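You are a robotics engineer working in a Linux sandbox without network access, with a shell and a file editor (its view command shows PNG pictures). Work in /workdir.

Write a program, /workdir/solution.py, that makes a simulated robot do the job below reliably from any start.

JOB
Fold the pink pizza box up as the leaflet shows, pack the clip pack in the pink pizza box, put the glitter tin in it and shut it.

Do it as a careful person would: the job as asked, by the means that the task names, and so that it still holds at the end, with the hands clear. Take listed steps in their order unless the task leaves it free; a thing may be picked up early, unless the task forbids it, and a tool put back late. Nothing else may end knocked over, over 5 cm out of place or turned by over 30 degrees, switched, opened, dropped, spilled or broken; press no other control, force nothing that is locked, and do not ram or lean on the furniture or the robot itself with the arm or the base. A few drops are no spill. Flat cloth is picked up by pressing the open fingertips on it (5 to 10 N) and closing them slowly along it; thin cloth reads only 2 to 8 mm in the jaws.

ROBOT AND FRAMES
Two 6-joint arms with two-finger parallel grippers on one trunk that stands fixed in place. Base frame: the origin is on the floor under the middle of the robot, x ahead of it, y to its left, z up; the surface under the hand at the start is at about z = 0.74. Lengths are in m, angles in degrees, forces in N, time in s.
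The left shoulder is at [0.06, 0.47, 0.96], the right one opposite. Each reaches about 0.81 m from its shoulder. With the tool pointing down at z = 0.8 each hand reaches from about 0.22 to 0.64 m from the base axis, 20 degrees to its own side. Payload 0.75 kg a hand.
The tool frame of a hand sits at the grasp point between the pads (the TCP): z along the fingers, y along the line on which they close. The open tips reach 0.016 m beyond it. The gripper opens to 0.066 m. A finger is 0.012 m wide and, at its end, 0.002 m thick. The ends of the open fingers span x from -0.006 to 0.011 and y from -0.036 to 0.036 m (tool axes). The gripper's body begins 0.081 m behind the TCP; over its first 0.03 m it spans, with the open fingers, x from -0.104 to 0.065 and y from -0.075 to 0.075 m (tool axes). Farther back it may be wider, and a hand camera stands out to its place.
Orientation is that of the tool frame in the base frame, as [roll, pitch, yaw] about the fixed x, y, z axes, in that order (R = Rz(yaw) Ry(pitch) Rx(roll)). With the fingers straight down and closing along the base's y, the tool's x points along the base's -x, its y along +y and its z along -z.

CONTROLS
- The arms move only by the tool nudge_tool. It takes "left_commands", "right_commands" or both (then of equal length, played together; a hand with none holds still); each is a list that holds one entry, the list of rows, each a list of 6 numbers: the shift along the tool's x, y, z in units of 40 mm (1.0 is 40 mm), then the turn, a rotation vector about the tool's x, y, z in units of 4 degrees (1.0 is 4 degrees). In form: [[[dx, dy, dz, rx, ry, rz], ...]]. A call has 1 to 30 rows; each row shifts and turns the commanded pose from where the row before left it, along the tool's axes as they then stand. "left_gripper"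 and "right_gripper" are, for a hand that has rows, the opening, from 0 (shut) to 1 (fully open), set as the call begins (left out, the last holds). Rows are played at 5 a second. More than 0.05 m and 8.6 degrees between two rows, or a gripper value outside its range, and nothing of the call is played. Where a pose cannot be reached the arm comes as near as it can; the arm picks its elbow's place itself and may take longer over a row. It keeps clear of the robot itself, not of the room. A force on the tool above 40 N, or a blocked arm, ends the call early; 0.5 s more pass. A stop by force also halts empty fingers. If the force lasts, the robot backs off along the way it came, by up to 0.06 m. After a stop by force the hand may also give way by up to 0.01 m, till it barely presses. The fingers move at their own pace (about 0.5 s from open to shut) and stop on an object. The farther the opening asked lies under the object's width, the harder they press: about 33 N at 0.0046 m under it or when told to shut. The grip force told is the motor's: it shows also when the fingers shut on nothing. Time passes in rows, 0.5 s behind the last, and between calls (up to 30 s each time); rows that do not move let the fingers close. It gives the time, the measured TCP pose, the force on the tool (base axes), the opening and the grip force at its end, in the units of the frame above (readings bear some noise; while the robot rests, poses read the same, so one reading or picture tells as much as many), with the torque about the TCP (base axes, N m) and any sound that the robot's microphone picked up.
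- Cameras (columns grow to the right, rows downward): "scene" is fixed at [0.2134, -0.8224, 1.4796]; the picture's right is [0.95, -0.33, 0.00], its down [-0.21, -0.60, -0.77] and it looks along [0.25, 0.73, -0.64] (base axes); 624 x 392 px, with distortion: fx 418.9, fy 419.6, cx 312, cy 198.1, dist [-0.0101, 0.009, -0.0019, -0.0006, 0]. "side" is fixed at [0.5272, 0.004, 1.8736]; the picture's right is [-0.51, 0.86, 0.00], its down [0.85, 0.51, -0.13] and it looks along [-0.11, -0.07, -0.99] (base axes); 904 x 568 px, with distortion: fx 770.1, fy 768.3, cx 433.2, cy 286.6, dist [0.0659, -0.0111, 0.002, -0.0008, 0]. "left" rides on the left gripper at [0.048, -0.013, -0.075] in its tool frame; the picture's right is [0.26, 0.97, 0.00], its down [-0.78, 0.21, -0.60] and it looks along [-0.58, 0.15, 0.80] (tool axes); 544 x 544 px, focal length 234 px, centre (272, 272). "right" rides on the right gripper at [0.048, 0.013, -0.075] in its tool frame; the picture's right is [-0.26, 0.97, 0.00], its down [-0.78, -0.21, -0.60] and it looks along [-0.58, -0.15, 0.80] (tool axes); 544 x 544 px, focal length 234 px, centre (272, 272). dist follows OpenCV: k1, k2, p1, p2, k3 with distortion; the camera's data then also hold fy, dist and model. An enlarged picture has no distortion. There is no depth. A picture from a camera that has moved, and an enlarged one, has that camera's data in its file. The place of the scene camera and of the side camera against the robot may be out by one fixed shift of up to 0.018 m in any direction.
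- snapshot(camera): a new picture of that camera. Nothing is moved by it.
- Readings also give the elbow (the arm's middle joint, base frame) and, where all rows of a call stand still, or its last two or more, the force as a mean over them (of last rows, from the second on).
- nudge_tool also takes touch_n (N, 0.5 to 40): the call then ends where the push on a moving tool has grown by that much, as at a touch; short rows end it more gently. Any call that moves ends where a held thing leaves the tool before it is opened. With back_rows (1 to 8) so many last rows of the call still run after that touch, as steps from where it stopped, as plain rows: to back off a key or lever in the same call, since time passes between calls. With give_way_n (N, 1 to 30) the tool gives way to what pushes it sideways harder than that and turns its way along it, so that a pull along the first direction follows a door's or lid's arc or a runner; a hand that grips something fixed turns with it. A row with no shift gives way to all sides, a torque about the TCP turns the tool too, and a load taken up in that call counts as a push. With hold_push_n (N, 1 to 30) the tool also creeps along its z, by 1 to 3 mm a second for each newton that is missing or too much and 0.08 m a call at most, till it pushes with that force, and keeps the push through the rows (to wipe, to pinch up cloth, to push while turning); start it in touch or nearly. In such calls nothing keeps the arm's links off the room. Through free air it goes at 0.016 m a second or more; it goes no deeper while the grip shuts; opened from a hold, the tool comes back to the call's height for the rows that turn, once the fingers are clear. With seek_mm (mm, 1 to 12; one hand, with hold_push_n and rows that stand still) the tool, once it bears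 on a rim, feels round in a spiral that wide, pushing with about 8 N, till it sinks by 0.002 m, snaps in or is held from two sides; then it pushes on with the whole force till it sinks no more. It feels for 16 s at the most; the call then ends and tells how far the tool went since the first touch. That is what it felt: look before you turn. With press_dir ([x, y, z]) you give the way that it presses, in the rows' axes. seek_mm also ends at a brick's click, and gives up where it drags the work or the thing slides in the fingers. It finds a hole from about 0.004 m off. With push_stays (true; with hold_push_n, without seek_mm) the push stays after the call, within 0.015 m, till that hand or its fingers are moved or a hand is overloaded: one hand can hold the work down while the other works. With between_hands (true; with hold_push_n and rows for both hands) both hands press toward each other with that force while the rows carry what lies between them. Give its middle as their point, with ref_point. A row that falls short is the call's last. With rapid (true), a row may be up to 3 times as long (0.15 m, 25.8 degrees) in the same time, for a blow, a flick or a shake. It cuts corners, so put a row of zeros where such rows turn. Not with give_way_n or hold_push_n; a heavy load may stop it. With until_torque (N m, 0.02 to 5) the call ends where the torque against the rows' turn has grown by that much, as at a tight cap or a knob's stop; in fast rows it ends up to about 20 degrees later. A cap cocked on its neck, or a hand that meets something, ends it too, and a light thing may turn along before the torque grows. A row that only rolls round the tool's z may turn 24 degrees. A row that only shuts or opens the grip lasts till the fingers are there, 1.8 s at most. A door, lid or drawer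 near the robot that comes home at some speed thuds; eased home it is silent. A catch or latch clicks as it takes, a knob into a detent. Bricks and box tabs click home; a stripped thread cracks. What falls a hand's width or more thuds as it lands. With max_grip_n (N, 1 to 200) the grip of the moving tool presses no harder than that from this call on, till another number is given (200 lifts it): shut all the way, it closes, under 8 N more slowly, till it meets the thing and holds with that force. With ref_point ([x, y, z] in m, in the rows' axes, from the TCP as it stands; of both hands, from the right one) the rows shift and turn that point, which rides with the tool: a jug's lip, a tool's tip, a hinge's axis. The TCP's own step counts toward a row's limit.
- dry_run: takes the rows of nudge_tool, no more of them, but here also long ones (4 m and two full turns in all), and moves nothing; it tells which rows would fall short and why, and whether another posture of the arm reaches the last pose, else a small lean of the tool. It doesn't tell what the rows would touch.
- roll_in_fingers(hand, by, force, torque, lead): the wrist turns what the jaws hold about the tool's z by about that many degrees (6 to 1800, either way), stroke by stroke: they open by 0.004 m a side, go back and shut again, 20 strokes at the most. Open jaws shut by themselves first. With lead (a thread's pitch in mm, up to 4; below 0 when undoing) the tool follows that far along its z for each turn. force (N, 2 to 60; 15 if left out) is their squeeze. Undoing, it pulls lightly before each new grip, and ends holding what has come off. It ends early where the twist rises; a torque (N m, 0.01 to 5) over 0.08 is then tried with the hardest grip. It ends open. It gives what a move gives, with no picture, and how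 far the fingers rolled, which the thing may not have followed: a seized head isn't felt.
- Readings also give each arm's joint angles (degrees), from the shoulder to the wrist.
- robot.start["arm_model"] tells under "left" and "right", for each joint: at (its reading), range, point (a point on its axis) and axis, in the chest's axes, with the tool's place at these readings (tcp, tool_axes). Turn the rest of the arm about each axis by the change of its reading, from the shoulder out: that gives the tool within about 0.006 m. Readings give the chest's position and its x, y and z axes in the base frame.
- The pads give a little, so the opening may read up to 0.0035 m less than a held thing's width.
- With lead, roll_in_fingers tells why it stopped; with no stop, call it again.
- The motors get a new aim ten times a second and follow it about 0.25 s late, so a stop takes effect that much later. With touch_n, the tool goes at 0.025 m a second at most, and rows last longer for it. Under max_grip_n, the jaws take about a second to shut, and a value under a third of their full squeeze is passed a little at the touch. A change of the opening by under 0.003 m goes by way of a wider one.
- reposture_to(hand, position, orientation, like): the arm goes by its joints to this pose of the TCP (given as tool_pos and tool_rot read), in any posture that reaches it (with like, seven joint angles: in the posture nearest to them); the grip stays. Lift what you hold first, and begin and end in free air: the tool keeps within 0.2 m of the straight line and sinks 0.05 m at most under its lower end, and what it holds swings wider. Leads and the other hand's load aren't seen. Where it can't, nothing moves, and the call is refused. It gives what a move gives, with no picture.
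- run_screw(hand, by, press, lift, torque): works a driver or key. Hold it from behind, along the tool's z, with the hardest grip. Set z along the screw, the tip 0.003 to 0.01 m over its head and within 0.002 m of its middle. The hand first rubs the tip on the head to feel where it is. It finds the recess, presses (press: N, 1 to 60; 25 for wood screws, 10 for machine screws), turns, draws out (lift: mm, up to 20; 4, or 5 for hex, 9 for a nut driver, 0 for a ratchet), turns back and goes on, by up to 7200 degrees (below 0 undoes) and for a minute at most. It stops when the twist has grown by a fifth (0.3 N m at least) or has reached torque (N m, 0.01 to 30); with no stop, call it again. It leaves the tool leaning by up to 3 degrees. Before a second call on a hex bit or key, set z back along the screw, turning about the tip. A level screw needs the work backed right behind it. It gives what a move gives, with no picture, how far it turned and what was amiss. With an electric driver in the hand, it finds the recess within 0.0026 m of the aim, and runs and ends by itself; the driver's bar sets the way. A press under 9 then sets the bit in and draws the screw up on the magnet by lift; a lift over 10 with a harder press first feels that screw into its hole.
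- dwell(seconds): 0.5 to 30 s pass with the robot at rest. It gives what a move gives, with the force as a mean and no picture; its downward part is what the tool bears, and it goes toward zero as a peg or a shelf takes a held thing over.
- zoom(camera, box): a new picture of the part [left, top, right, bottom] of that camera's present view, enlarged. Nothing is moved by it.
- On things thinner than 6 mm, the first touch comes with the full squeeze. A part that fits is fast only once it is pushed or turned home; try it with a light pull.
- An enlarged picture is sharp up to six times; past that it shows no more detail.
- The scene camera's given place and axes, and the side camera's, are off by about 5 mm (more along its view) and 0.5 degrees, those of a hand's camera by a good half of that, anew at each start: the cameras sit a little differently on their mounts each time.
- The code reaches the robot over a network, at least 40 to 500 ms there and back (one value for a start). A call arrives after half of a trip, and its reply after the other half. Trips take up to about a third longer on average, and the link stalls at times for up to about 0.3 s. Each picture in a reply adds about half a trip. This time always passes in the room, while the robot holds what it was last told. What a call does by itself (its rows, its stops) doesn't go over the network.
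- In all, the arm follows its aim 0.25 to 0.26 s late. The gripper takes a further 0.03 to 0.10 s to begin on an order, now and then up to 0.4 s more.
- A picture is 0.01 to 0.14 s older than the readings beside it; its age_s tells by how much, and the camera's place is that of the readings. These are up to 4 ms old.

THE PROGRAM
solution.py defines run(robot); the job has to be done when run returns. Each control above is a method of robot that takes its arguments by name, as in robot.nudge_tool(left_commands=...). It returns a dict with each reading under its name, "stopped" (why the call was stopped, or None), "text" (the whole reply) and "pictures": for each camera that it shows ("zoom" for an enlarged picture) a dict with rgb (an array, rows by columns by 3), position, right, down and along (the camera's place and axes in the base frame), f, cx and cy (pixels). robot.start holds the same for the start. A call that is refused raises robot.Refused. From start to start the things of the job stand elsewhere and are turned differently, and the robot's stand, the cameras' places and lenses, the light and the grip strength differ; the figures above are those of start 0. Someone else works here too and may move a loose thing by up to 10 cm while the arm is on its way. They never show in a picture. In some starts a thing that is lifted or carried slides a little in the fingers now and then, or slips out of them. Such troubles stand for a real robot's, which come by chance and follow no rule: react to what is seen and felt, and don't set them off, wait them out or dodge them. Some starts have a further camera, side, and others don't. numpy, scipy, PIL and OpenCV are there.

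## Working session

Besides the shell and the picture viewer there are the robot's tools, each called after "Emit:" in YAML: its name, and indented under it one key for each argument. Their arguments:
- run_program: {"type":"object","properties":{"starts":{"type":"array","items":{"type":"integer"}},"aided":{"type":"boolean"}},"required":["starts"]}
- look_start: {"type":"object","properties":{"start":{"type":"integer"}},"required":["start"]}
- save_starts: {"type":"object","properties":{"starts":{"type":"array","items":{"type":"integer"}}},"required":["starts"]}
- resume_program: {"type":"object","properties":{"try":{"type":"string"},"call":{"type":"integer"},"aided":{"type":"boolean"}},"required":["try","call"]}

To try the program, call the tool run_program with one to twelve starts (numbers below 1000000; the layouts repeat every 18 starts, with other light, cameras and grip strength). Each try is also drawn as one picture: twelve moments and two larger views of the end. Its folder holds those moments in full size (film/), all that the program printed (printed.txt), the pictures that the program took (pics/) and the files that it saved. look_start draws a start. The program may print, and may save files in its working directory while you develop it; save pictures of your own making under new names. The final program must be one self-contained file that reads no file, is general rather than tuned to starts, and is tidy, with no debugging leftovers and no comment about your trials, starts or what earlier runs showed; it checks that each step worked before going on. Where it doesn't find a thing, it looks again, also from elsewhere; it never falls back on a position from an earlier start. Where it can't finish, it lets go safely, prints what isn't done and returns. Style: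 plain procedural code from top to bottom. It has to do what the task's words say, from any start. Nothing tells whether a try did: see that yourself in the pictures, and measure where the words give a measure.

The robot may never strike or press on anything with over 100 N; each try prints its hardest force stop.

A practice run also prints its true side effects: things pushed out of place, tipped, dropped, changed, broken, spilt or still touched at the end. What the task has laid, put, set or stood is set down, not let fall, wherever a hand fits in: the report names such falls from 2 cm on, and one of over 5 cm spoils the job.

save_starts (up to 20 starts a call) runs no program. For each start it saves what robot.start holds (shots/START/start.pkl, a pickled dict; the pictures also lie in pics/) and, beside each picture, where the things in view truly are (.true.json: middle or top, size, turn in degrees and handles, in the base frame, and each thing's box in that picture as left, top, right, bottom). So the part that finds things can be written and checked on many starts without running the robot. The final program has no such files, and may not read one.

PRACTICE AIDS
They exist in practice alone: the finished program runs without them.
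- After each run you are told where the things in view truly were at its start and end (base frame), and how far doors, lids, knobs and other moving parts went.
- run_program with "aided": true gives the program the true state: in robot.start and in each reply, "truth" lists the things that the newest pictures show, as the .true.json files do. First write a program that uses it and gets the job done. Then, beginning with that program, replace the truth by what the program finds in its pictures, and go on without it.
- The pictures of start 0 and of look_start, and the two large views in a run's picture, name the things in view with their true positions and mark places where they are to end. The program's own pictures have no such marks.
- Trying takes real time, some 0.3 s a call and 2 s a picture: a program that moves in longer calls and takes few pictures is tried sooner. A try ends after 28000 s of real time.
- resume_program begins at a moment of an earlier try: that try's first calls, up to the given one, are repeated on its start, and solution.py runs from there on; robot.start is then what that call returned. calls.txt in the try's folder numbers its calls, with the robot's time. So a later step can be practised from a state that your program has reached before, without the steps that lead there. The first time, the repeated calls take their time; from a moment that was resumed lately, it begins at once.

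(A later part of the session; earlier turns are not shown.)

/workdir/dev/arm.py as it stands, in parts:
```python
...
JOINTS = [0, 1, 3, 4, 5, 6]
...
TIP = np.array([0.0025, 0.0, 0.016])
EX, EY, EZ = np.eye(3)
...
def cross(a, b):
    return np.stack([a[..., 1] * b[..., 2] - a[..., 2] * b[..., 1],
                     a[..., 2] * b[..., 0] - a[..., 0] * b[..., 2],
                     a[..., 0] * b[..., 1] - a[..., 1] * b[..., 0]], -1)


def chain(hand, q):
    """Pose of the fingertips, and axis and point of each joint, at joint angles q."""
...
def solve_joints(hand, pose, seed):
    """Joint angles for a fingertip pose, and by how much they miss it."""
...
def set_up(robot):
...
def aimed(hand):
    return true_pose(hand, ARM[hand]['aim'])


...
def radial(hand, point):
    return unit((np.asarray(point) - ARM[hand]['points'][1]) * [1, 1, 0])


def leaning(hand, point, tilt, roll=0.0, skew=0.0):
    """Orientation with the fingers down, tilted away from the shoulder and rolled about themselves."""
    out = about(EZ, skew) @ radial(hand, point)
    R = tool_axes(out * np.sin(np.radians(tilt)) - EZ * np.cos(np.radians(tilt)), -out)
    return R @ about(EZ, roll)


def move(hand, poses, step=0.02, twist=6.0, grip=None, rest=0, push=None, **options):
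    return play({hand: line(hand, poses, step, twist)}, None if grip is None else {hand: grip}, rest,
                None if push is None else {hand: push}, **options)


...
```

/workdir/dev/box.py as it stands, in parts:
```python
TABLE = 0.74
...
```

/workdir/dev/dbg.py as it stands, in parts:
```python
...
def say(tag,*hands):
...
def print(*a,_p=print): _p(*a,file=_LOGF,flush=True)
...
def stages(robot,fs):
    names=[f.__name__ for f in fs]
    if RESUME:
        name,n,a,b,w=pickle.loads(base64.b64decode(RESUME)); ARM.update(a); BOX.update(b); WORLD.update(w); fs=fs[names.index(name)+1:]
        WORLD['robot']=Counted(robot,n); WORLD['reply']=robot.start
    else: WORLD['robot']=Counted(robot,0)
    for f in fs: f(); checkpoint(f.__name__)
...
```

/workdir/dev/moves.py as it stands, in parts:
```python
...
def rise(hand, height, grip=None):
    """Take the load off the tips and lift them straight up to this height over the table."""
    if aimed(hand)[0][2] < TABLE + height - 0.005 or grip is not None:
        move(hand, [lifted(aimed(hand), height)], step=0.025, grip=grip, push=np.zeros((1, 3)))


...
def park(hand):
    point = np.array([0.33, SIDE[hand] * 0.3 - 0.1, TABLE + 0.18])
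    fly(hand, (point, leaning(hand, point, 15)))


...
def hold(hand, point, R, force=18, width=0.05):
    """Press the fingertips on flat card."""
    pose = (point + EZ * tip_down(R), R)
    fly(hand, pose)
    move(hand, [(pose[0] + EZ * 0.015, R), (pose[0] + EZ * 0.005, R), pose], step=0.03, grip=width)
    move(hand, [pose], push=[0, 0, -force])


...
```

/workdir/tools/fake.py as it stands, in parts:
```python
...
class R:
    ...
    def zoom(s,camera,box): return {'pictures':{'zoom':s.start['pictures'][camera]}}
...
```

```bash
cd /workdir; cat dev/moves.py dev/job.py dev/dbg.py dev/cal0.py
```

```text
def lifted(pose, height):
    return np.array([pose[0][0], pose[0][1], max(pose[0][2], TABLE + height)]), pose[1]


def rise(hand, height, grip=None):
    """Take the load off the tips and lift them straight up to this height over the table."""
    if aimed(hand)[0][2] < TABLE + height - 0.005 or grip is not None:
        move(hand, [lifted(aimed(hand), height)], step=0.025, grip=grip, push=np.zeros((1, 3)))


def fly(hand, pose, height=0.11):
    """Bring the hand through free air to this height over a pose."""
    rise(hand, height)
    q = posture(hand, lifted(pose, height))
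    if q is None:
        raise GiveUp('the %s hand cannot reach %s' % (hand, np.round(pose[0], 3)))
    jump(hand, q)


def park(hand):
    point = np.array([0.33, SIDE[hand] * 0.3 - 0.1, TABLE + 0.18])
    fly(hand, (point, leaning(hand, point, 15)))


def tip_down(R):
    """How far the lowest corner of the fingertips lies under their middle."""
    return 0.001 * abs(R[2, 2]) + 0.005 * abs(R[2, 0]) + 0.002 * abs(R[2, 1])


def hold(hand, point, R, force=18, width=0.05):
    """Press the fingertips on flat card."""
    pose = (point + EZ * tip_down(R), R)
    fly(hand, pose)
    move(hand, [(pose[0] + EZ * 0.015, R), (pose[0] + EZ * 0.005, R), pose], step=0.03, grip=width)
    move(hand, [pose], push=[0, 0, -force])


def drag(goal, spots):
    """Slide the blank to a pose, with the fingertips of both hands pressed on these spots."""
    start, paths, pushes = BOX['pose'].copy(), {}, {}
    tools = {hand: leaning(hand, at(*spots[hand], 0), 30 if hand == 'left' else 10) for hand in HANDS}
    for hand in HANDS:
        hold(hand, at(*spots[hand], 3), tools[hand], 6, 0)
    count = int(2 + (np.linalg.norm(goal[:2] - start[:2]) + 0.25 * abs(goal[2] - start[2])) / 0.012)
    for hand in HANDS:
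        poses = []
        for pose in np.linspace(start, goal, count + 1)[1:]:
            BOX['pose'] = pose
            poses.append((at(*spots[hand], 3) + EZ * tip_down(tools[hand]), tools[hand]))
        paths[hand] = line(hand, poses, step=1)
        pull = poses[-1][0] - aimed(hand)[0]
        pushes[hand] = np.tile(3.5 * pull / (np.linalg.norm(pull) + 0.003) - 6 * EZ, (count, 1))
    play(paths, push=pushes)
    play({hand: line(hand, [lifted(aimed(hand), 0.11)], step=0.025) for hand in HANDS},
         push={hand: np.zeros((1, 3)) for hand in HANDS})


def jaws(inner, out, R, roll, width):
    """Pose with the inner fingertip at a point and the tool rolled about it, so that the outer fingertip lifts."""
    spin = about(cross(out, EZ), roll)
    return inner + spin @ out * width / 2, spin @ R


def ratchet(hand, hinge, out, length, R, rolls, inset=0.005):
    """Crease a flat flap: the inner finger stands on the card by the hinge, the outer one lifts the edge, and again."""
    inner = hinge - out * inset + EZ * (0.003 + tip_down(R))
    wide = min(0.066, length + inset + 0.008)
    move(hand, [jaws(inner + EZ * 0.011, out, R, -3, wide)], step=0.03, grip=wide, rest=1)
    trim(hand)
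    move(hand, [jaws(inner, out, R, -3, wide)], step=0.004)
    move(hand, [aimed(hand)], push=[0, 0, -16])
    for stroke, roll in enumerate(rolls):
        move(hand, [jaws(inner, out, R, -3 + min(stroke, 1), length + inset - 0.001)], grip=length - 0.006, max_grip_n=15, rest=1)
        width = ARM[hand]['width']
        say('grip', hand)
        poses = [jaws(inner, out, R, angle, width) for angle in np.linspace(0, roll, int(roll / 5) + 1)]
        if not move(hand, poses, push=np.array([[0, 0, -28.0]])):
            return False
        say('roll', hand)
        wide = min(0.066, width + 0.007)
        if stroke + 1 < len(rolls):
            move(hand, [jaws(inner, out, R, roll - 6, wide), jaws(inner, out, R, -2, wide)], twist=7.5, grip=wide,
                 max_grip_n=200, push=np.array([[0, 0, -16.0]]))
    move(hand, [jaws(inner + EZ * 0.004, out, R, roll - 6, wide), jaws(inner + EZ * 0.012, out, R, 0, wide)], twist=7.5,
         grip=wide, max_grip_n=200, push=np.zeros((1, 3)))
    return True


def follow(hand, poses, forces, **options):
    """One row for each pose, with the tips pushing as given."""
    return play({hand: line(hand, poses, step=1, twist=90)}, push={hand: np.array(forces)}, **options)


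def spring_moment(angle):
    """Moment (N m) with which a long crease resists on its way to this angle."""
    return 0.22 * np.radians(min(angle, 8 + 0.42 * angle))


def overfold(hand, hinge, out, length, R, start):
    """With the pad of the outer finger, carry a creased flap from its angle to its stop, and let it spring back."""
    grasp = min(0.018, length * np.sin(np.radians(start)) - 0.004)
    centre = hinge + EZ * (0.0015 + tip_down(R)) - out * 0.033
    poses, forces = [], []
    for angle in np.r_[np.arange(start, 135, 9), 135, 135]:
        cos, sin = np.cos(np.radians(angle)), np.sin(np.radians(angle))
        along, normal = out * cos + EZ * sin, EZ * cos - out * sin
        if angle < 90:
            tip, lever = along * length - EZ * grasp, length
        else:
            tip, lever = along * (length - grasp) - normal * 0.0015, length - grasp
        poses.append((centre + tip, R))
        forces.append(normal * spring_moment(angle) / lever - along * 3 * max(cos, 0))
    forces[-1] = forces[-2] = normal * 15
    move(hand, [(poses[0][0] + out * 0.008 + EZ * 0.02, R), (poses[0][0] + out * 0.008, R)], step=0.03, grip=0.066, max_grip_n=200)
    say('behind', hand)
    follow(hand, poses, forces, rest=WORLD.get('dwell', 3))
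    say('over', hand)
    move(hand, [(centre + EZ * (length - 0.012), R), (centre + out * 0.018 + EZ * (length - 0.005), R),
                (centre + out * 0.018 + EZ * 0.11, R)], step=0.025, push=np.zeros((1, 3)))


def fold_ear(hand, side, end, R):
    """Sweep an ear round its hinge with the shut fingertips, as far as it goes."""
    ear, s, e = side + (' front ear' if end > 0 else ' back ear'), SIGNS[side], end
    poses, forces = [], []
    for angle in np.r_[-15, np.arange(0, 151, 15), 160]:
        tip = on(ear, (s * 134, e * 138, -6), {ear: angle})
        poses.append((tip, R))
        forces.append(unit(on(ear, (s * 134, e * 138, 0), {ear: angle}) - tip) * max(angle, 0) / 80)
    fly(hand, poses[0], 0.1)
    move(hand, poses[:1], step=0.025, grip=0)
    follow(hand, poses[1:], forces[1:], rest=2)
    say('ear', hand)
    move(hand, [poses[-4], lifted(poses[-6], 0.1)], step=0.025, push=np.zeros((1, 3)))
def side_wall(name, x):
    s = SIGNS[name]
    goal = np.array([x, -0.125, 0.0])
    drag(goal, {'left': (-s * 30, 90), 'right': (0, -200)})
    look('left', 'right', pose=goal); say('drag')
    park('left')
    R = tool_axes(way(0, 0.25, -1), way(0, -1, 0))
    fly('right', (at(s * 127, -70, 0), R), 0.08)
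    look('right')
    R = tool_axes(way(0, 0.25, -1), way(0, -1, 0))
    ratchet('right', at(s * 101.5, -70, 0), way(s, 0, 0), 0.0492, R, (17, 33, 40))
    rise('right', 0.06)
    look('right', expect={name: 28}); say('set')
    hold('left', at(0, 85, 3), tool_axes(way(0, -0.7, -1), way(0, 1, 0)))
    say('hold', 'left')
    WORLD['dwell'] = 3 if s > 0 else 25
    overfold('right', at(s * 101.5, -70, 0), way(s, 0, 0), 0.0492, R, BOX['angles'][name])
    rise('left', 0.11)
    look('left', 'right', expect={name: 75}); say('up'); park('left'); park('right')
def far_side(): side_wall('far', .35)
def near_side(): side_wall('near', .39)
def front_ears():
    hold('right', at(0, -85, 3), tool_axes(way(0, 0.6, -1), way(0, -1, 0)), 12)
    for side in SIGNS:
        fold_ear('left', side, 1, leaning('left', at(SIGNS[side] * 100, 100, 0), 22))
        look('left', expect={side + ' front ear': 72}); say('set')
    rise('right', 0.11); park('right')
def crease_inner():
    R = tool_axes(way(0.4, 0, -1), way(-1, 0, 0))
    fly('left', (at(0, 185, 0), R), 0.08)
    look('left')
    R = tool_axes(way(0.4, 0, -1), way(-1, 0, 0))
    ratchet('left', at(-10, 162.4, 0), way(0, 1, 0), 0.0471, R, (17, 30, 32), 0.0035)
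    rise('left', 0.08)
    look('left', expect={'inner': 24}); say('set')
def run(robot): stages(robot,[begin,far_side,near_side,front_ears,crease_inner])
import pickle, time, base64
np.set_printoptions(precision=1,suppress=True,linewidth=200)
TH=.003
SHORT={'right side':'near','left side':'far','right front ear':'near front ear','left front ear':'far front ear','right back ear':'near back ear','left back ear':'far back ear','front wall':'front','wall top':'top','inner wall':'inner','back wall':'back','lid':'lid','right lid wing':'near wing','left lid wing':'far wing','lid flap':'flap'}
CEN={'base':(0,0),'back':(0,-131.2),'front':(0,131.2),'top':(0,159),'inner':(0,186.4),'lid':(0,-257.4),'far':(126,0),'near':(-126,0),'flap':(0,-379.6),'far back ear':(126,-130.7),'near back ear':(-126,-130.7),'far front ear':(126,132.4),'near front ear':(-126,132.4)}
def ab(k): return k if ' ' not in k else ''.join(w[0] for w in k.split())
def true_angles(truth=None):
    truth=truth or WORLD['reply'].get('truth',[])
    return {SHORT[t['name'][15:]]:t['now'] for t in truth if 'now' in t and t['name'][15:] in SHORT}
def true_box(truth=None):
    truth=truth or WORLD['reply'].get('truth',[])
    b=[t for t in truth if t['name']=='pink pizza box']
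    return (b[0]['centre'],b[0]['yaw'],b[0]['tilt']) if b else None
def true_state(truth,known):
    a={**known,**true_angles(truth)}; b=true_box(truth); ta=true_angles(truth)
    if not b: return None,a
    F=frames([0,0,0],a); A=[(0,0)]; B=[b[0][:2]]
    for t in truth:
        k=SHORT.get(t['name'][15:]); ok=k in CEN; p=k
        while ok and p!='base': ok=p in ta; p=PANELS[p][0]
        if ok: A.append((F[k][0]@np.r_[CEN[k],1.5]+F[k][1])[:2]); B.append(t['centre'][:2])
    y0=np.radians(b[1]+360)%(2*np.pi)-np.pi
    if len(A)<4: return np.r_[b[0][:2],y0],a
    A=np.array(A);B=np.array(B); x=A-A.mean(0); bb=B-B.mean(0)
    y=np.arctan2((x[:,0]*bb[:,1]-x[:,1]*bb[:,0]).sum(),(x*bb).sum()); y=y0+np.clip((y-y0+np.pi)%(2*np.pi)-np.pi,-.01,.01)
    return np.r_[B.mean(0)-turn([0,0,y])[:2,:2]@A.mean(0),y],a
def local(p):
    b=BOX['pose']; return turn([0,0,-b[2]])@(p-[b[0],b[1],TABLE])*1000
def say(tag,*hands):
    r=WORLD['reply']; s='%-7s t%.0f '%(tag,r['time']); I=lambda v:','.join('%.0f'%x for x in v)
    for h in hands: s+='%s %s e%s F%s w%.1f '%(h[0],I(local(true_pose(h)[0])),I(local(true_pose(h)[0])-local(aimed(h)[0])),I(turn([0,0,-BOX['pose'][2]])@ARM[h]['force']),1000*ARM[h]['width'])
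    ta=true_angles(); old=WORLD.setdefault('said',{})
    s+=' '.join(('%s=%.1f' if v<10 else '%s=%.0f')%(ab(k),v) for k,v in sorted(ta.items()) if abs(v-old.get(k,0))>1)
    old.update({k:v for k,v in ta.items() if abs(v-old.get(k,0))>1})
    if true_box(): b=true_box(); s+=' B%d,%d,%.0f'%(*(np.array(b[0][:2])*1000),b[1]%360-180)+(' z%d tilt%d'%(b[0][2]*1000-741,b[2]) if b[2] or b[0][2]>.743 else '')
    s+=' '.join(l for l in r['text'].split('\n') if not l.startswith(('left','right','time','chest')))[:150]
    print(s)
_SERVO=open('servo.pkl','wb')
_LOGF=open('log.txt','w')
def print(*a,_p=print): _p(*a,file=_LOGF,flush=True)
class Counted:
    def __init__(s,r,n): s.r=r; s.n=n; s.start=r.start; s.Refused=r.Refused; s.is_fake=type(r).__name__=='R'
    def __getattr__(s,k):
        def f(**kw):
            s.n+=1; r=getattr(s.r,k)(**kw)
            if k=='nudge_tool' and not s.is_fake:
                for h in HANDS:
                    if h+'_commands' in kw: pickle.dump(dict(h=h,n=s.n,sent=ARM[h]['sent'],aim=ARM[h]['aim'],lean=ARM[h]['lean'],push=ARM[h]['push'],bias=ARM[h]['bias'],q0=ARM[h]['q'],r={a[len(h)+1:]:b for a,b in r.items() if a.startswith(h)},cut=bool(r['stopped']) or 'out of reach' in r['text']),_SERVO); _SERVO.flush()
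            if k=='snapshot' and not s.is_fake: pickle.dump((kw,r['pictures'],r.get('truth'),ARM,BOX),open('snap%03d.pkl'%s.n,'wb'))
            return r
        return f
def checkpoint(name):
    pickle.dump((name,WORLD['robot'].n,ARM,BOX,{k:v for k,v in WORLD.items() if k not in('robot','reply')}),open('cp_%s.pkl'%name,'wb')); print('CP',name,WORLD['robot'].n)
def stages(robot,fs):
    names=[f.__name__ for f in fs]
    if RESUME:
        name,n,a,b,w=pickle.loads(base64.b64decode(RESUME)); ARM.update(a); BOX.update(b); WORLD.update(w); fs=fs[names.index(name)+1:]
        WORLD['robot']=Counted(robot,n); WORLD['reply']=robot.start
    else: WORLD['robot']=Counted(robot,0)
    for f in fs: f(); checkpoint(f.__name__)
def shot(*cams):
    for c in cams: WORLD['robot'].snapshot(camera=c)
def look(*hands,expect=None,pose=None):
    R=WORLD['robot']
    if R.is_fake:
        BOX['angles'].update(expect or {})
        if pose is not None: BOX['pose']=np.array(pose,float)
        return
    for c in hands+('side',):
        t=R.snapshot(camera=c).get('truth',[]); p,a=true_state(t,BOX['angles']); BOX['angles']=a
        if p is not None: BOX['pose']=p
def outline():
    S=4; m=np.zeros((700*S,400*S),np.uint8); P=[];N=[]
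    for k,v in PANELS.items(): cv2.fillPoly(m,[np.round((np.array(v[3])+[200,450])*S).astype(np.int32)],1)
    for k,v in PANELS.items():
        p=np.array(v[3],float); sg=np.sign(cv2.contourArea(p.astype(np.float32),True))
        for a,b in zip(p,np.roll(p,-1,0)):
            L=np.linalg.norm(b-a)
            if L<8: continue
            n=sg*np.array([b[1]-a[1],a[0]-b[0]])/L
            for t in np.linspace(3/L,1-3/L,int(L/5)+1):
                q=a+(b-a)*t; o=[((q+n*d+[200,450])*S).astype(int) for d in (1,4,8)]
                if not any(m[c[1],c[0]] for c in o): P.append(q);N.append(n)
    return np.c_[np.array(P)/1000,np.full(len(P),TH)],np.c_[N,np.zeros(len(P))]
OP,ON=outline()
def moved(p,x):
    R=turn(x[3:]); q=dict(p); q['position']=np.array(p['position'])+x[:3]
    for k in ('right','down','along'): q[k]=R@np.array(p[k])
    return q
def fit_cam(p,box):
    Rb=turn([0,0,box[2]]); W=OP@Rb.T+[box[0],box[1],TABLE]; N=ON@Rb.T
    im=p['rgb'].astype(np.float32); pk=cv2.GaussianBlur(im[...,0]-im[...,1],(0,0),0.7); lum=im.max(2); x=np.zeros(6)
    for rng in (45,30,20,12,8,5,3,3):
        c=moved(p,x); a=project(c,W); t=project(c,W+np.cross(N,[0,0,1])*1e-3)-a; n=np.c_[t[:,1],-t[:,0]]; n/=np.linalg.norm(n,axis=1)[:,None]+1e-9
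        n*=np.sign((n*(project(c,W+N*1e-3)-a)).sum(1))[:,None]
        s=np.arange(-rng-3,rng+3.1,.5); m=(a[:,None]+n[:,None]*s[None,:,None]-0.5).astype(np.float32)
        v=cv2.remap(pk,m[...,0],m[...,1],cv2.INTER_LINEAR,borderMode=cv2.BORDER_REPLICATE); l=cv2.remap(lum,m[...,0],m[...,1],cv2.INTER_LINEAR)
        g=(v[:,4:-8]-v[:,8:-4])*(l[:,12:]>55)*(v[:,:-12]>20)*(v[:,12:]<10); k=g.argmax(1).clip(1,g.shape[1]-2); I=np.arange(len(k))
        den=g[I,k-1]-2*g[I,k]+g[I,k+1]; d=s[6:-6][k]+.25*np.clip((g[I,k-1]-g[I,k+1])/np.minimum(den,-1e-3),-2,2)
        ok=(g[I,k]>10)&(a>4).all(1)&(a<540).all(1)
        J=np.stack([((project(moved(p,x+e*1e-4),W)-a)*n).sum(1)/1e-4 for e in np.eye(6)],1)[ok]; d=d[ok]; dx=np.zeros(6)
        Pi=np.diag(1/np.array([.02]*3+[.1]*3)**2)*max(1,rng/2)**2
        for it in range(8):
            w=1/(1+((d-J@dx)/(rng/6))**2); H=(J.T*w)@J+Pi; dx=np.linalg.solve(H,(J.T*w)@d-Pi@x)
        x=x+dx
    return x,ok.sum(),np.median(np.abs(d-J@dx)),np.linalg.inv(H)*.3**2
def camera_of(hand,pic,q):
    p,R=chain(hand,q)[:2]; P,T=true_pose(hand,q); m=ARM[hand]['mount']; M=T@turn(m[3:])@R.T
    c=dict(pic); c['position']=P+T@(R.T@(np.array(pic['position'])-p)+m[:3])
    for k in ('right','down','along'): c[k]=M@np.array(pic[k])
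    return c
def calibrate0():
    box=BOX['pose']; c=np.array([box[0],box[1],TABLE]); shots={h:[] for h in HANDS}
    for k,(dx,dy,z,tilt,roll) in enumerate([(0,.2,.2,0,0),(.05,.16,.17,15,70),(-.02,.22,.14,20,-60),(.06,.16,.2,-8,20),(0,.16,.12,25,140),(0.02,.2,.16,0,-130)]):
        g={}
        for h in HANDS:
            p=np.array([.36+dx,(SIDE[h]*dy-.04 if h=='right' else dy-.05),TABLE+z]); g[h]=(p,leaning(h,p,tilt,roll))
        for h in HANDS: jump(h,posture(h,g[h]))
        for h in HANDS:
            pic=WORLD['robot'].snapshot(camera=h)['pictures'][h]; x,n,res,C=fit_cam(pic,box)
            0 and print(h,k,n,'%.2f'%res,np.degrees(ARM[h]['aim']-ARM[h]['q'])*10)
            if n>60 and res<.25: shots[h].append((pic,ARM[h]['q'].copy(),moved(pic,x),C+np.diag([.0004]*3+[.001]*3)**2))
    pr=np.r_[[.03]*6,[.003]*3,[.005]*3,[.002]*3,[.003]*3]
    for h in HANDS:
        def res(x):
            ARM[h].update(offset=x[:6],mount=x[6:12],foot=x[12:]); out=[x/pr]
            for pic,q,m,C in shots[h]:
                c=camera_of(h,pic,q); A=np.array([c[k] for k in('right','down','along')]); B=np.array([m[k] for k in('right','down','along')])
                out.append(np.linalg.solve(np.linalg.cholesky(C),np.r_[c['position']-m['position'],turn_of(A.T@B)]))
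            return np.hstack(out)
        x=np.zeros(18)
        for it in range(4):
            r=res(x); J=np.stack([(res(x+e*1e-5)-r)/1e-5 for e in np.eye(18)],1); x=x-np.linalg.lstsq(J,r,rcond=None)[0]
        r=res(x); print(h,'off',np.degrees(x[:6]),'mount',x[6:9]*1000,np.degrees(x[9:12]),'foot',x[12:15]*1000,np.degrees(x[15:]),'chi %.2f'%r[18:].std())
def begin():
    robot=WORLD['robot']; set_up(robot); BOX['pose'],BOX['angles']=true_state(robot.start['truth'],{})
    for h in HANDS:
        p=np.array([.33,SIDE[h]*.2,.98]); jump(h,posture(h,(p,leaning(h,p,0))))
    if not robot.is_fake: calibrate0()
```

View /workdir/start0/pics/000_scene.png

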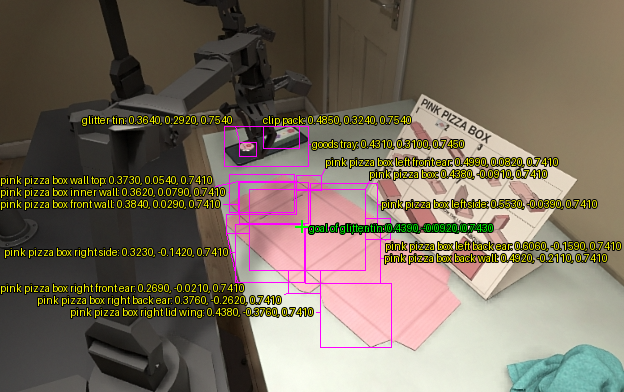

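View /workdir/start0/pics/000_side.png

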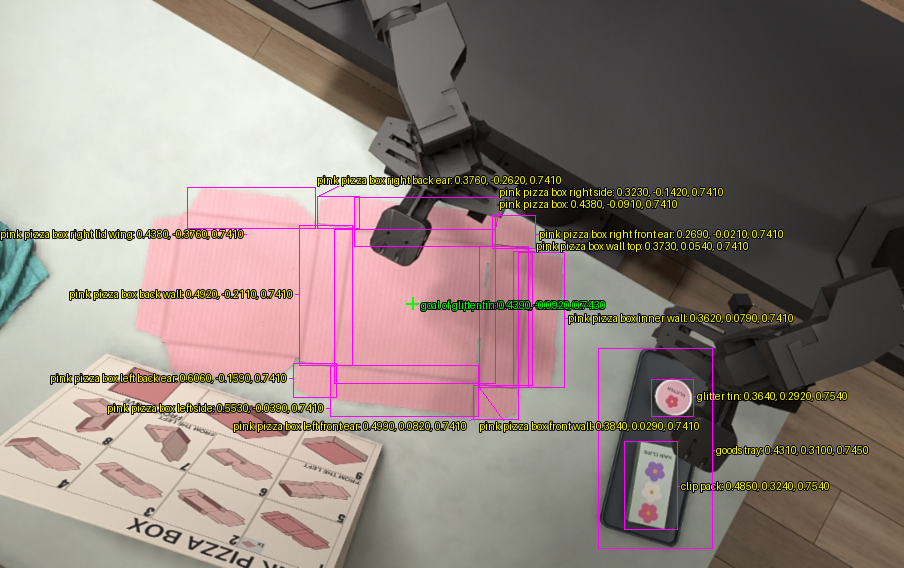

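```bash
cd /workdir; ls runs/003_start3/pics; cat tools/fake.py; cat b.sh mk.sh lg.sh; ls view
```

```text
000_left.json
000_left.png
000_right.json
000_right.png
000_scene.json
000_scene.png
000_side.json
000_side.png
001_zoom.json
001_zoom.png
002_zoom.json
002_zoom.png
003_zoom.json
003_zoom.png
004_zoom.json
004_zoom.png
005_zoom.json
005_zoom.png
006_zoom.json
006_zoom.png
007_zoom.json
007_zoom.png
008_zoom.json
008_zoom.png
# kinematic stand-in: catches reach errors and typos before a real run
import sys,pickle,json,runpy,os,numpy as np
from scipy.spatial.transform import Rotation
n=int(sys.argv[1]) if len(sys.argv)>1 else 17
os.makedirs('/tmp/fake',exist_ok=True); os.chdir('/tmp/fake')
S={}; exec(compile(open('/workdir/solution.py').read(),'solution.py','exec'),S)
class R:
    fake=True
    class Refused(Exception): pass
    def __init__(s):
        s.start=pickle.load(open(f'/workdir/shots/{n}/start.pkl','rb'))
        s.start['truth']=json.load(open(f'/workdir/shots/{n}/pics/000_side.true.json'))['things']; s.w={'left':.066,'right':.066}; s.t=0; s.calls=0
    def rep(s,**k):
        r=dict(s.start); r.update(stopped=None,text='',time=s.t); s.calls+=1
        for h in S['HANDS']:
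            q=k.get(h,S['ARM'][h]['aim']); p,M=S['chain'](h,q)[:2]
            r[h+'_tool_pos']=p-M@S['TIP']; r[h+'_tool_rot']=Rotation.from_matrix(M).as_euler('xyz',degrees=True); r[h+'_joint angles']=np.insert(np.degrees(q),2,0); r[h+'_gripper_width']=s.w[h]
        return r
    def reposture_to(s,hand,position,orientation,like): s.t+=1.5; return s.rep(**{hand:np.radians(np.delete(like,2))})
    def nudge_tool(s,**k):
        for h in S['HANDS']:
            if h+'_commands' in k:
                a=np.array(k[h+'_commands'][0]); m=len(a); f=3 if k.get('rapid') else 1
                assert (np.linalg.norm(a[:,:3],axis=1)*.04).max()<.05*f and (np.linalg.norm(a[:,3:],axis=1)*4).max()<8.6*f,('row too long',h,np.abs(a).max(0))
            if h+'_gripper' in k: s.w[h]=k[h+'_gripper']*.066+(.01 if k.get('max_grip_n',200)<200 else 0)
        s.t+=m*.2+.7; return s.rep()
    def dwell(s,seconds): s.t+=seconds; return s.rep()
    def snapshot(s,camera): return {'pictures':{camera:s.start['pictures'][camera]}}
    def zoom(s,camera,box): return {'pictures':{'zoom':s.start['pictures'][camera]}}
from scipy.spatial import cKDTree
import cv2,traceback
def grid(x,y,z,d=12):
    g=np.stack(np.meshgrid(*[np.linspace(a,b,int(abs(b-a)/d)+2) for a,b in(x,y,z)]),-1).reshape(-1,3); return g*[1,1,-1]/1000
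BODY=np.vstack([grid((-30,25),(-76,76),(88,117)),grid((25,62),(-28,28),(88,112)),grid((-125,-45),(-27,27),(110,155)),grid((-45,32),(-32,32),(117,216))])
def fing(w):
    return np.array([(x,s*y,-b) for b in range(25,90,8) for x in(max(-31,-5-.384*b),0,min(24,5+.22*b)) for y in(w*500+.1*b,w*500+min(26,2+.41*b)) for s in(1,-1)])/1000
PP={}
for k,v in S['PANELS'].items():
    P=np.array(v[3],np.float32); g=np.stack(np.meshgrid(*[np.linspace(a,b,int((b-a)/7)+2) for a,b in zip(P.min(0),P.max(0))]),-1).reshape(-1,2)
    g=np.array([q for q in g if cv2.pointPolygonTest(P,tuple(map(float,q)),True)>-.1]); PP[k]=np.c_[g,np.full(len(g),1.5)]
WARN={}
def check(qs,ws):
    F=S['frames'](S['BOX']['pose'],S['BOX']['angles']); T=cKDTree(np.vstack([PP[k]@F[k][0].T+F[k][1] for k in PP]))
    where='>'.join('%s:%d'%(f.name,f.lineno) if i==0 else f.name for i,f in enumerate([f for f in traceback.extract_stack() if f.filename=='solution.py' and f.name not in('run','stages','move','follow')][::-1]))
    def warn(k,d,lim):
        if d<lim: WARN[(where,k)]=min(d,WARN.get((where,k),9))
    for i in range(max(map(len,qs.values()))):
        C={}
        for h in S['HANDS']:
            p,M=S['true_pose'](h,qs[h][min(i,len(qs[h])-1)] if h in qs else S['ARM'][h]['aim']); B=BODY@M.T+p; C[h]=np.vstack([B,fing(ws[h])@M.T+p])
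            if h in qs:
                warn(h+' table',B[:,2].min()-.74,.028); warn(h+' card',T.query(B)[0].min(),.012)
                warn(h+' robot',np.maximum(C[h][:,0]-.156,C[h][:,2]-.90).min(),.01)
                warn(h+' leaflet',((.53+(C[h][:,2]-.74)*.7-C[h][:,0])*.82).min(),.0)
        warn('hands',cKDTree(C['left']).query(C['right'])[0].min(),.03)
_play,_jump=S['play'],S['jump']
def play(paths,grip=None,*a,**k): check(paths,{**r.w,**(grip or {})}); return _play(paths,grip,*a,**k)
def jump(h,q): check({h:np.linspace(S['ARM'][h]['aim'],q,15)},r.w); return _jump(h,q)
S['play'],S['jump']=play,jump
import atexit; atexit.register(lambda:[print('  %s %s %.0f'%(k[0],k[1],v*1000)) for k,v in WARN.items()])
r=R(); S['run'](r); print('fake ok t=%.0f calls=%d'%(r.t,r.calls))
#!/bin/bash
cd /workdir; ./mk.sh dev/arm.py dev/box.py dev/dbg.py dev/cal0.py dev/moves.py dev/job.py
#!/bin/bash
cd /workdir; cat "$@" > solution.py
if [ -n "$RES" ]; then echo "RESUME='$(base64 -w0 $RES)'" >> solution.py; python3 -c "import pickle;print('resume at call',pickle.load(open('$RES','rb'))[1])"; else echo "RESUME=None" >> solution.py; fi
[ -z "$NOFAKE" ] && python3 tools/fake.py ${ST:-17} 2>&1 | tail -${TL:-25}
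#!/bin/bash
cd /workdir; date; n=$(ls runs | tail -1 | cut -d_ -f1); for d in runs/${n}_*; do echo $d; tail -5 $d/printed.txt | cut -c1-200; grep -v ' off \[' $d/log.txt | cut -c1-${1:-170}; done
a.png
b.png
blank_raw.png
calib.pkl
sceneA.png
sceneB.png
sideA.png
sideB.png
```

```bash
cd /workdir; python3 -c "
from PIL import Image
import glob
for f in sorted(glob.glob('runs/003_start3/pics/*zoom.png')): print(f, Image.open(f).size)
"; cat tools/m.py
```

```text
runs/003_start3/pics/001_zoom.png (904, 571)
runs/003_start3/pics/002_zoom.png (904, 571)
runs/003_start3/pics/003_zoom.png (904, 571)
runs/003_start3/pics/004_zoom.png (904, 571)
runs/003_start3/pics/005_zoom.png (904, 571)
runs/003_start3/pics/006_zoom.png (904, 571)
runs/003_start3/pics/007_zoom.png (904, 571)
runs/003_start3/pics/008_zoom.png (904, 571)
import sys,glob,cv2; sys.path.insert(0,'tools'); from mont import mont
a=sys.argv[1:]; d=sorted(glob.glob('runs/*'))[-1]
if a[0].startswith('runs/'): d=a.pop(0)
cols=int(a.pop(0)); w=int(a.pop(0)); fs=[]
for k in a: fs+=sorted(glob.glob(f'{d}/pics/{k}*.png')) or sorted(glob.glob(f'{d}/{k}*.png'))
ims=[]
for f in fs:
    im=cv2.imread(f); cv2.putText(im,f.split('/')[-1][:-4],(5,22),0,.7,(0,255,255),2); ims.append(im)
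cv2.imwrite('view/a.png',mont(ims,cols,w))
```

View /workdir/runs/003_start3/pics/001_zoom.png

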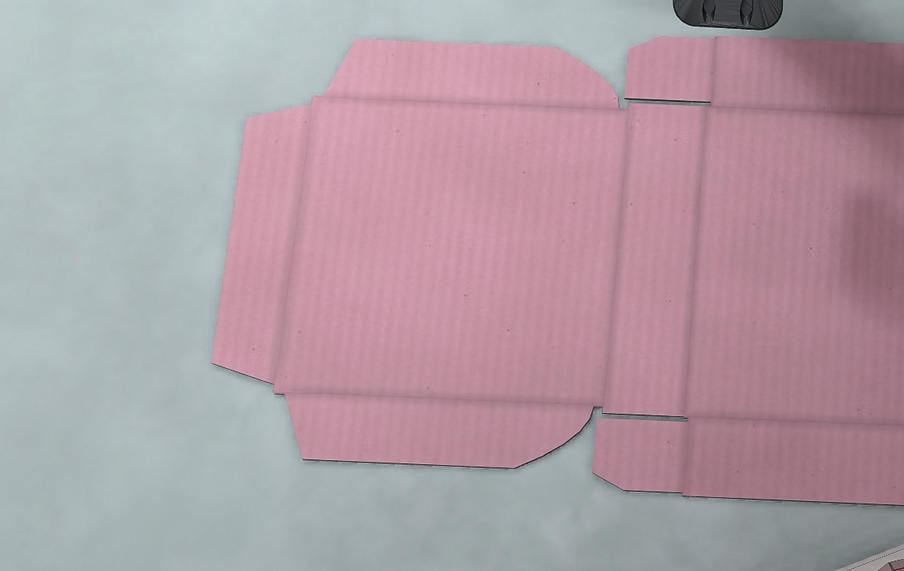

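```bash
cd /workdir; cat runs/019_start17/log.txt | cut -c1-150; cat tools/servo3.py; ls runs/018_start17 runs/019_start17 | head -60; grep -c . runs/019_start17/calls.txt
```

```text
tilt -0.3 [250, 235, 230, 220, 0] read-true [-0.1  0.   0.1]
tilt -0.2 [255, 240, 230, 220, 0] read-true [-0.2 -0.3  0.1]
tilt -0.1 [250, 240, 230, 220, 0] read-true [-0.1 -0.7  0.1]
vert -0.3 [250, 235, 230, 220, 0] read-true [ 0.2 -0.7  0.2]
vert -0.2 [250, 235, 230, 220, 0] read-true [ 0.2 -0.9  0.4]
vert -0.1 [250, 235, 230, 220, 0] read-true [ 0.2 -1.2  0.5]
hold    t53 r 59,-70,3 e-1,-0,-1 F-0,-1,16 w0.1  B391,-77,-1
N8      t54 r 59,-70,3 e-1,-0,-1 F-0,-1,18 w0.1  B391,-77,-1
 d-1    t55 r 47,-81,3 e-4,-3,-1 F4,4,4 w0.1  B381,-85,-2
 d1     t56 r 70,-61,3 e0,2,-1 F-7,-6,14 w0.1  B400,-69,1
N18     t58 r 59,-70,3 e-1,0,-1 F4,4,8 w0.1  B392,-76,-1
 d-1    t59 r 42,-84,3 e-9,-7,-1 F6,5,13 w0.1  B377,-88,-3
 d1     t61 r 73,-59,3 e4,4,-1 F-10,-7,24 w0.1  B408,-63,-3
N28     t63 r 59,-70,3 e-1,0,-1 F6,5,12 w0.1  B394,-74,-3
 d-1    t64 r 37,-88,3 e-13,-10,-1 F7,5,22 w0.1  B372,-91,-3
 d1     t65 r 77,-55,3 e8,7,-1 F-11,-11,31 w0.1  B412,-59,-3
hold    t72 r -0,-200,5 e-0,-0,-1 F-1,-0,14 w0.1  B392,-76,-3
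N8      t73 r -0,-200,5 e-0,-0,-1 F0,-0,14 w0.1  B392,-76,-3
 d-1    t74 r -15,-208,5 e-5,-2,-0 F3,3,4 w0.1  B385,-82,-3
 d1     t76 r 12,-195,5 e2,-1,-0 F-6,-4,13 w0.1  B403,-69,-2
N18     t78 r -1,-202,5 e-1,-2,-1 F3,2,8 w0.1  B397,-74,-2
 d-1    t78 r -19,-211,4 e-8,-5,-1 F6,3,12 w0.1  B386,-82,-3
CUT stopped in row 3 (right hand): the force on the tool passed its limit at 40 N (the readings are from after the stop); the commanded pose is now th
 d1     t80 r -11,-207,5 e0,0,0 F0,0,1 w0.1  B393,-78,-3stops so far: 1, the hardest at 40 N stopped in row 3 (right hand): the force on the tool pass
CUT stopped in row 3 (right hand): the force on the tool passed its limit at 40 N (the readings are from after the stop); the commanded pose is now th
CUT stopped in row 1 (right hand): the force on the tool passed its limit at 47 N (the readings are from after the stop); the commanded pose is now th
N28     t83 r -12,-207,4 e0,0,0 F-2,-0,7 w0.1  B393,-78,-3stops so far: 3, the hardest at 47 N stopped in row 1 (right hand): the force on the tool pa
CUT stopped in row 1 (right hand): the force on the tool passed its limit at 40 N (the readings are from after the stop); the commanded pose is now th
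 d-1    t84 r -23,-213,5 e0,0,0 F-0,1,1 w0.2  B384,-83,-4stops so far: 4, the hardest at 47 N stopped in row 1 (right hand): the force on the tool pas
CUT stopped in row 3 (right hand): the force on the tool passed its limit at 40 N (the readings are from after the stop); the commanded pose is now th
 d1     t85 r -11,-208,5 e0,0,0 F1,1,6 w0.1  B394,-78,-3stops so far: 5, the hardest at 47 N stopped in row 3 (right hand): the force on the tool pass
CUT stopped in row 3 (right hand): the force on the tool passed its limit at 45 N (the readings are from after the stop); the commanded pose is now th
CP probe 95
import sys; sys.path.insert(0,'dev')
from lib0 import *
np.set_printoptions(precision=2)
for run in ['005_start17','005_start15']:
    log=pickle.load(open(f'runs/{run}/log.pkl','rb')); st=log[0]['r']
    h='right'
    g=arm_geo(st,h); E=[];G=[];M=[];F=[]; qm=None
    for i,e in enumerate(log[68:]):
        r=e['r']; q=joints(r,h); p,R=pose_of(r,h)
        if 'right hand out' in r['text']: break
        q2=ik(g,p,R,q); qc=ik(g,*e['cmd'][h],q)
        a,b,J,A,P=fk(g,q)
        ms=[(.8,(P[1]+P[2])/2,2),(.7,(P[2]+P[4])/2,3),(.9,P[4]+(a-P[4])*.35,6)]
        tau=np.array([sum(m*A[j]@np.cross(x-P[j],[0,0,-9.8]) for m,x,k in ms if j<k) for j in range(6)])
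        if qm is not None: E.append(np.degrees(qc-q2)); G.append(tau);M.append(np.degrees(q2-qm)); F.append(e['tag']=='far')
        qm=q2
    E,G,M,F=map(np.array,(E,G,M,F))
    for j in (1,2,4):
        big=np.abs(M[:,j])>.7; s=np.sign(M[big,j]); t=G[big,j]-G[:,j].mean()
        A=np.c_[s,np.ones(big.sum()),t,s*t,s*F[big]]; c=np.linalg.lstsq(A,E[big,j],rcond=None)[0]
        print(run,j,'tau %.1f+-%.1f'%(G[:,j].mean(),G[:,j].std()),'[s,1,t,s*t,s*far]',c,'res %.2f'%(A@c-E[big,j]).std())
    if run.endswith('17'):
        o=np.argsort(M[:,1]); print(np.c_[M[o,1],E[o,1],G[o,1]].T)
runs/018_start17:
calls.txt
cp_begin.pkl
cp_far_side.pkl
cp_near_side.pkl
film
film.png
log.txt
pics
printed.txt
snap005.pkl
snap006.pkl
snap009.pkl
snap010.pkl
snap013.pkl
snap014.pkl
snap017.pkl
snap018.pkl
snap021.pkl
snap022.pkl
snap025.pkl
snap026.pkl
snap035.pkl
snap036.pkl
snap037.pkl
snap040.pkl
snap041.pkl
snap051.pkl
snap052.pkl
snap060.pkl
snap061.pkl
snap062.pkl
snap073.pkl
snap074.pkl
snap075.pkl
snap078.pkl
snap079.pkl
snap086.pkl
snap087.pkl
snap096.pkl
snap097.pkl
snap098.pkl
solution.py

runs/019_start17:
calls.txt
cp_probe.pkl
film
film.png
log.txt
pics
printed.txt
servo.pkl
solution.py
95
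```

```bash
cd /workdir; cat runs/018_start17/log.txt | cut -c1-220; tail -5 runs/018_start17/printed.txt
```

```text
left off [-0.7 -0.  -0.   1.3  1.6  1.8] mount [ 2.2 -1.5 -2.2] [ 0.1  0.  -0. ] foot [3.3 0.1 0.2] [-0.1  0.1  0. ] chi 0.40
right off [-0.  -0.1  0.4  0.1 -0.8 -1.2] mount [ 4.6  3.1 -1.2] [ 0.  -0.2 -0. ] foot [-1.1  0.4  0.4] [-0.1 -0.1 -0. ] chi 0.49
CP begin 26
drag    t49  B359,-119,0
grip    t57 r 124,-72,4 e1,-2,0 F7,4,10 w48.1  B357,-121,0
roll    t59 r 113,-78,10 e-6,-8,-2 F6,3,15 w42.1  B349,-125,-1
grip    t61 r 120,-76,3 e-3,-6,-1 F-3,-3,26 w45.9  B353,-124,-1
CUT None ["right hand out of reach, approached as far as the arm can: row 7 (row 7: the arm can't take that pose from this posture; short by 0.004 m and 2.0 degrees)"]
set     t64  B342,-126,-2
hold    t69 l 0,84,7 e0,-1,0 F-0,-1,22 w49.7  B342,-127,-2
behind  t71 r 113,-73,5 e-12,-3,-3 F-17,-12,33 w62.8 fbe=1.6 B343,-127,-2
over    t76 r -6,-83,15 e-38,-13,-27 F1,1,-1 w66.1  B343,-127,-2
up      t79  B340,-123,-2
CP far_side 64
drag    t95  B384,-125,-2
CUT None ["right hand out of reach, approached as far as the arm can: row 1 (row 1: the arm would meet the robot's body; short by 0.004 m and 0.0 degrees)"]
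CUT None ["right hand out of reach, approached as far as the arm can: row 1 (row 1: the arm would meet the robot's body; short by 0.014 m and 2.0 degrees)"]
CUT None ["right hand out of reach, approached as far as the arm can: row 1 (row 1: the arm would meet the robot's body; short by 0.015 m and 0.0 degrees)"]
grip    t103 r -129,-72,14 e0,0,0 F0,-1,0 w43.0  B384,-125,-2
CUT None ["right hand out of reach, approached as far as the arm can: row 1 (row 1: the arm would meet the robot's body; short by 0.032 m and 6.0 degrees)"]
set     t105  B384,-125,-2
hold    t110 l 1,85,7 e1,-0,0 F-1,0,24 w50.5  B384,-126,-2
behind  t111 r -129,-72,5 e-3,-2,-3 F-0,-1,4 w65.8  B384,-126,-2
over    t121 r -19,-74,34 e13,-4,-8 F-1,-1,1 w65.9  B384,-126,-2
up      t124  B382,-123,-2
CP near_side 100
    return play({hand: line(hand, poses, step=1, twist=90)}, push={hand: np.array(forces)}, **options)
                       ~~~~^^^^^^^^^^^^^^^^^^^^^^^^^^^^^^^
  File "solution.py", line 203, in line
    raise GiveUp('the %s hand cannot reach %s' % (hand, np.round(p2, 3)))
<run_path>.GiveUp: the left hand cannot reach [ 0.5 -0.   0.8]
```

```bash
cd /workdir; cat > tools/fitk.py <<'E'
import sys,pickle,glob,numpy as np
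np.set_printoptions(precision=2,suppress=True,linewidth=200)
exec(open('dev/arm.py').read())
class R: start=pickle.load(open('shots/17/start.pkl','rb'))
set_up(R)
def load(f):
    out=[]; F=open(f,'rb')
    try:
        while 1: out.append(pickle.load(F))
    except EOFError: return out
D=[]
for f in sys.argv[1:]:
  for e in load(f):
    if e['cut']: break
    h=e['h']; r=e['r']; Rm=Rotation.from_euler('xyz',r['tool_rot'],degrees=True).as_matrix(); read=np.radians(np.array(r['joint angles'])[JOINTS])
    q,_=solve_joints(h,(np.array(r['tool_pos'])+Rm@TIP,Rm),read); p,_,ax,pt=chain(h,q)
    F=np.array(r['force']); T=np.array(r['ft_torque']); tcp=np.array(r['tool_pos'])
    tau=-(cross(ax,tcp-pt)@F+ax@T)
    masses = ((0.8, (pt[1] + pt[2]) / 2, 2), (0.7, (pt[2] + pt[4]) / 2, 3),(0.9, 0.65 * pt[4] + 0.35 * p, 3)); w=np.zeros(6)
    for m,c,j in masses: w[1:j]+=cross(ax,c-pt)[1:j,2]*m*-9.8
    d=e['sent']-q; D.append((d,tau,w))
    print(e['n'],h[0],'d',np.degrees(d),'tau',tau,'F',F,'push',e['push'],'w',w[1:3])
d,tau,w=map(np.array,zip(*D))
for j in range(6):
    A=np.c_[d[:,j],w[:,j],np.ones(len(d))]; c=np.linalg.lstsq(A,tau[:,j],rcond=None)[0]; print(j,c,'res',(A@c-tau[:,j]).std())
E
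python3 tools/fitk.py runs/019_start17/servo.pkl | cut -c1-170
```

```text
65 r d [ 0.02 -0.19 -0.26  0.13 -0.06 -0.15] tau [ 0.64  1.33  0.46  0.25 -0.2  -0.  ] F [ 0.4 -1.3  3. ] push [0. 0. 0.] w [8.12 3.06]
66 r d [ 0.    0.84  0.15  0.23  0.02 -0.21] tau [ 0.42  7.96  3.56  0.22 -0.38  0.02] F [-0.2 -1.3 16.4] push [ 0.  0. -8.] w [8.12 3.06]
67 r d [ 0.01  0.85  0.13  0.23  0.04 -0.2 ] tau [-0.3   9.3   4.46 -0.03 -0.22  0.01] F [-0.4  0.4 18.7] push [ 0.  0. -8.] w [8.12 3.06]
68 r d [ 0.03 -1.03  0.4   0.18  0.04 -0.16] tau [-0.21  3.28  3.22 -0.08  1.14  0.01] F [4.3 4.1 4.3] push [-2.78 -2.29 -8.  ] w [7.91 2.97]
69 r d [-0.03  0.5  -0.57  0.09 -0.47 -0.03] tau [ 0.16  5.16  0.11  0.05 -1.98 -0.05] F [-7.  -6.1 13.7] push [ 2.78  2.29 -8.  ] w [8.33 3.14]
70 r d [-0.05 -1.25  0.26  0.22  0.07 -0.14] tau [-0.32  1.94  2.52 -0.03  1.12  0.04] F [4.3 4.3 1.6] push [-0. -0. -8.] w [8.12 3.06]
71 r d [ 0.04 -0.37  0.69 -0.    0.16  0.09] tau [-0.27  5.25  4.07 -0.01  1.18  0.02] F [3.8 3.8 8. ] push [  0.   0. -18.] w [8.12 3.06]
72 r d [ 0.04  0.1   0.99  0.14  0.17 -0.21] tau [-0.16  7.75  5.92 -0.05  1.45 -0.01] F [ 5.8  5.3 12.7] push [ -6.25  -5.16 -18.  ] w [7.88 2.95]
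73 r d [-0.01  1.62 -0.5   0.19 -0.54 -0.28] tau [-0.31  9.8   1.63 -0.04 -2.59 -0.04] F [-9.8 -7.3 23.8] push [  6.25   5.16 -18.  ] w [8.34 3.15]
74 r d [-0.01 -0.31  0.54  0.24  0.33 -0.29] tau [0.29 5.28 4.42 0.16 1.3  0.03] F [5.8 4.  7.8] push [ -0.  -0. -18.] w [8.11 3.06]
75 r d [-0.01  0.6   0.89  0.26  0.55 -0.29] tau [0.23 7.83 5.92 0.11 1.53 0.02] F [ 6.3  4.6 12.4] push [  0.   0. -28.] w [8.1  3.05]
76 r d [ 0.02  1.27  1.39  0.1   0.7  -0.09] tau [ 0.23 12.5   8.46  0.02  1.58  0.01] F [ 6.9  5.1 22.1] push [ -9.72  -8.02 -28.  ] w [7.84 2.92]
77 r d [-0.03  2.49  0.02  0.21 -0.74 -0.53] tau [ 0.76 13.27  2.72  0.29 -2.99 -0.1 ] F [-10.7 -10.5  31.2] push [  9.72   8.02 -28.  ] w [8.36 3.17]
78 r d [-0.02  0.55  1.01  0.27  0.33  0.1 ] tau [-0.2   8.08  6.28 -0.01  1.68  0.01] F [ 6.5  5.9 12.6] push [ -0.  -0. -28.] w [8.11 3.05]
79 r d [-0.14 -2.05 -0.73 -0.05  0.09  0.26] tau [ 0.43 -0.78 -0.24  0.11  0.16  0.  ] F [ 1.1 -0.2 -1.7] push [0. 0. 0.] w [7.9  3.45]
81 r d [ 0.1  -0.14  0.01  0.21 -0.21 -0.23] tau [-0.18  0.17 -0.13 -0.03 -0.2   0.01] F [-0.6  0.1  0.9] push [0. 0. 0.] w [5.87 2.16]
82 r d [ 0.09  0.57  0.33 -0.32 -0.08  0.  ] tau [-0.04  5.22  2.28 -0.29 -0.19  0.01] F [-0.8 -0.4 14.4] push [ 0.  0. -8.] w [5.87 2.16]
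83 r d [ 0.1   0.56  0.37 -0.31 -0.13  0.09] tau [ 0.11  5.27  2.55 -0.28 -0.06  0.01] F [ 0.  -0.4 14.2] push [ 0.  0. -8.] w [5.87 2.16]
84 r d [-0.1  -0.66  0.7   0.07 -0.34 -0.2 ] tau [-0.29  2.3   2.39 -0.32  0.55  0.04] F [2.9 2.5 4.4] push [-3.11 -1.82 -8.  ] w [5.66 2.07]
85 r d [ 0.2   0.37 -0.62 -0.12 -0.32 -0.18] tau [-0.01  3.53 -0.74  0.06 -1.32 -0.01] F [-6.5 -3.7 12.9] push [ 3.11  1.82 -8.  ] w [6.07 2.24]
86 r d [-0.25 -0.91  0.42  0.51  0.07 -0.96] tau [ 0.14  1.76  2.31 -0.17  0.8   0.04] F [3.8 1.7 2.4] push [-0. -0. -8.] w [5.87 2.16]
87 r d [-0.16 -0.19  0.6  -0.21 -0.02  0.02] tau [ 0.12  3.85  3.29 -0.33  0.83  0.02] F [3.5 1.7 7.9] push [  0.   0. -18.] w [5.85 2.15]
88 r d [-0.08  0.19  1.27 -0.1   0.23 -0.26] tau [ 0.18  5.54  5.12 -0.49  1.26  0.06] F [ 6.2  2.9 11.5] push [ -6.99  -4.09 -18.  ] w [5.63 2.05]
0 [-31.44   0.     0.06] res 0.2999305712496374
1 [174.56   0.88  -1.42] res 1.5298500205977266
2 [219.69   1.89  -3.37] res 0.6792445013820293
3 [27.31  0.   -0.08] res 0.17082953608073514
4 [200.2    0.     0.21] res 0.6256964622153701
5 [0.48 0.   0.01] res 0.03248769395918196
```

```bash
cd /workdir; sed -i 's/^STIFFNESS = .*/STIFFNESS = np.array([200.0, 240.0, 280.0, 150.0, 200.0, 50.0])/' dev/arm.py
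cat > dev/e7.py <<'E'
def probe():
    park('left')
    for p,tilt,skew in (((.42,-.53),0,0),((.575,-.2),25,0),((.42,-.53),30,70)):
        p=np.array([*p,TABLE]); R=leaning('right',p,tilt,0,skew); hold('right',p,R,8,0); r=radial('right',p); t=cross(EZ,r)
        for a,b,c in [(0,0,14),(0,0,20),(0,0,24),(0,0,18),(0,0,20),(5,0,20),(10,0,20),(0,0,20),(-5,0,20),(-10,0,20),(0,0,20),(0,5,20),(0,10,20),(0,0,20),(0,-5,20),(0,-10,20),(0,0,20),(0,0,10)]:
            move('right',[aimed('right')],push=a*r+b*t-c*EZ,rest=3)
        say('end','right'); rise('right',.11)
def run(robot): stages(robot,[begin,probe])
E
RES=runs/018_start17/cp_begin.pkl ./mk.sh dev/arm.py dev/box.py dev/dbg.py dev/cal0.py dev/moves.py dev/e7.py
```

```text
resume at call 26
fake ok t=101 calls=67
  hold:504>probe right leaflet -25
  hold:505>probe right leaflet -25
  probe:610 right leaflet -25
  rise:478>probe right leaflet -13
```

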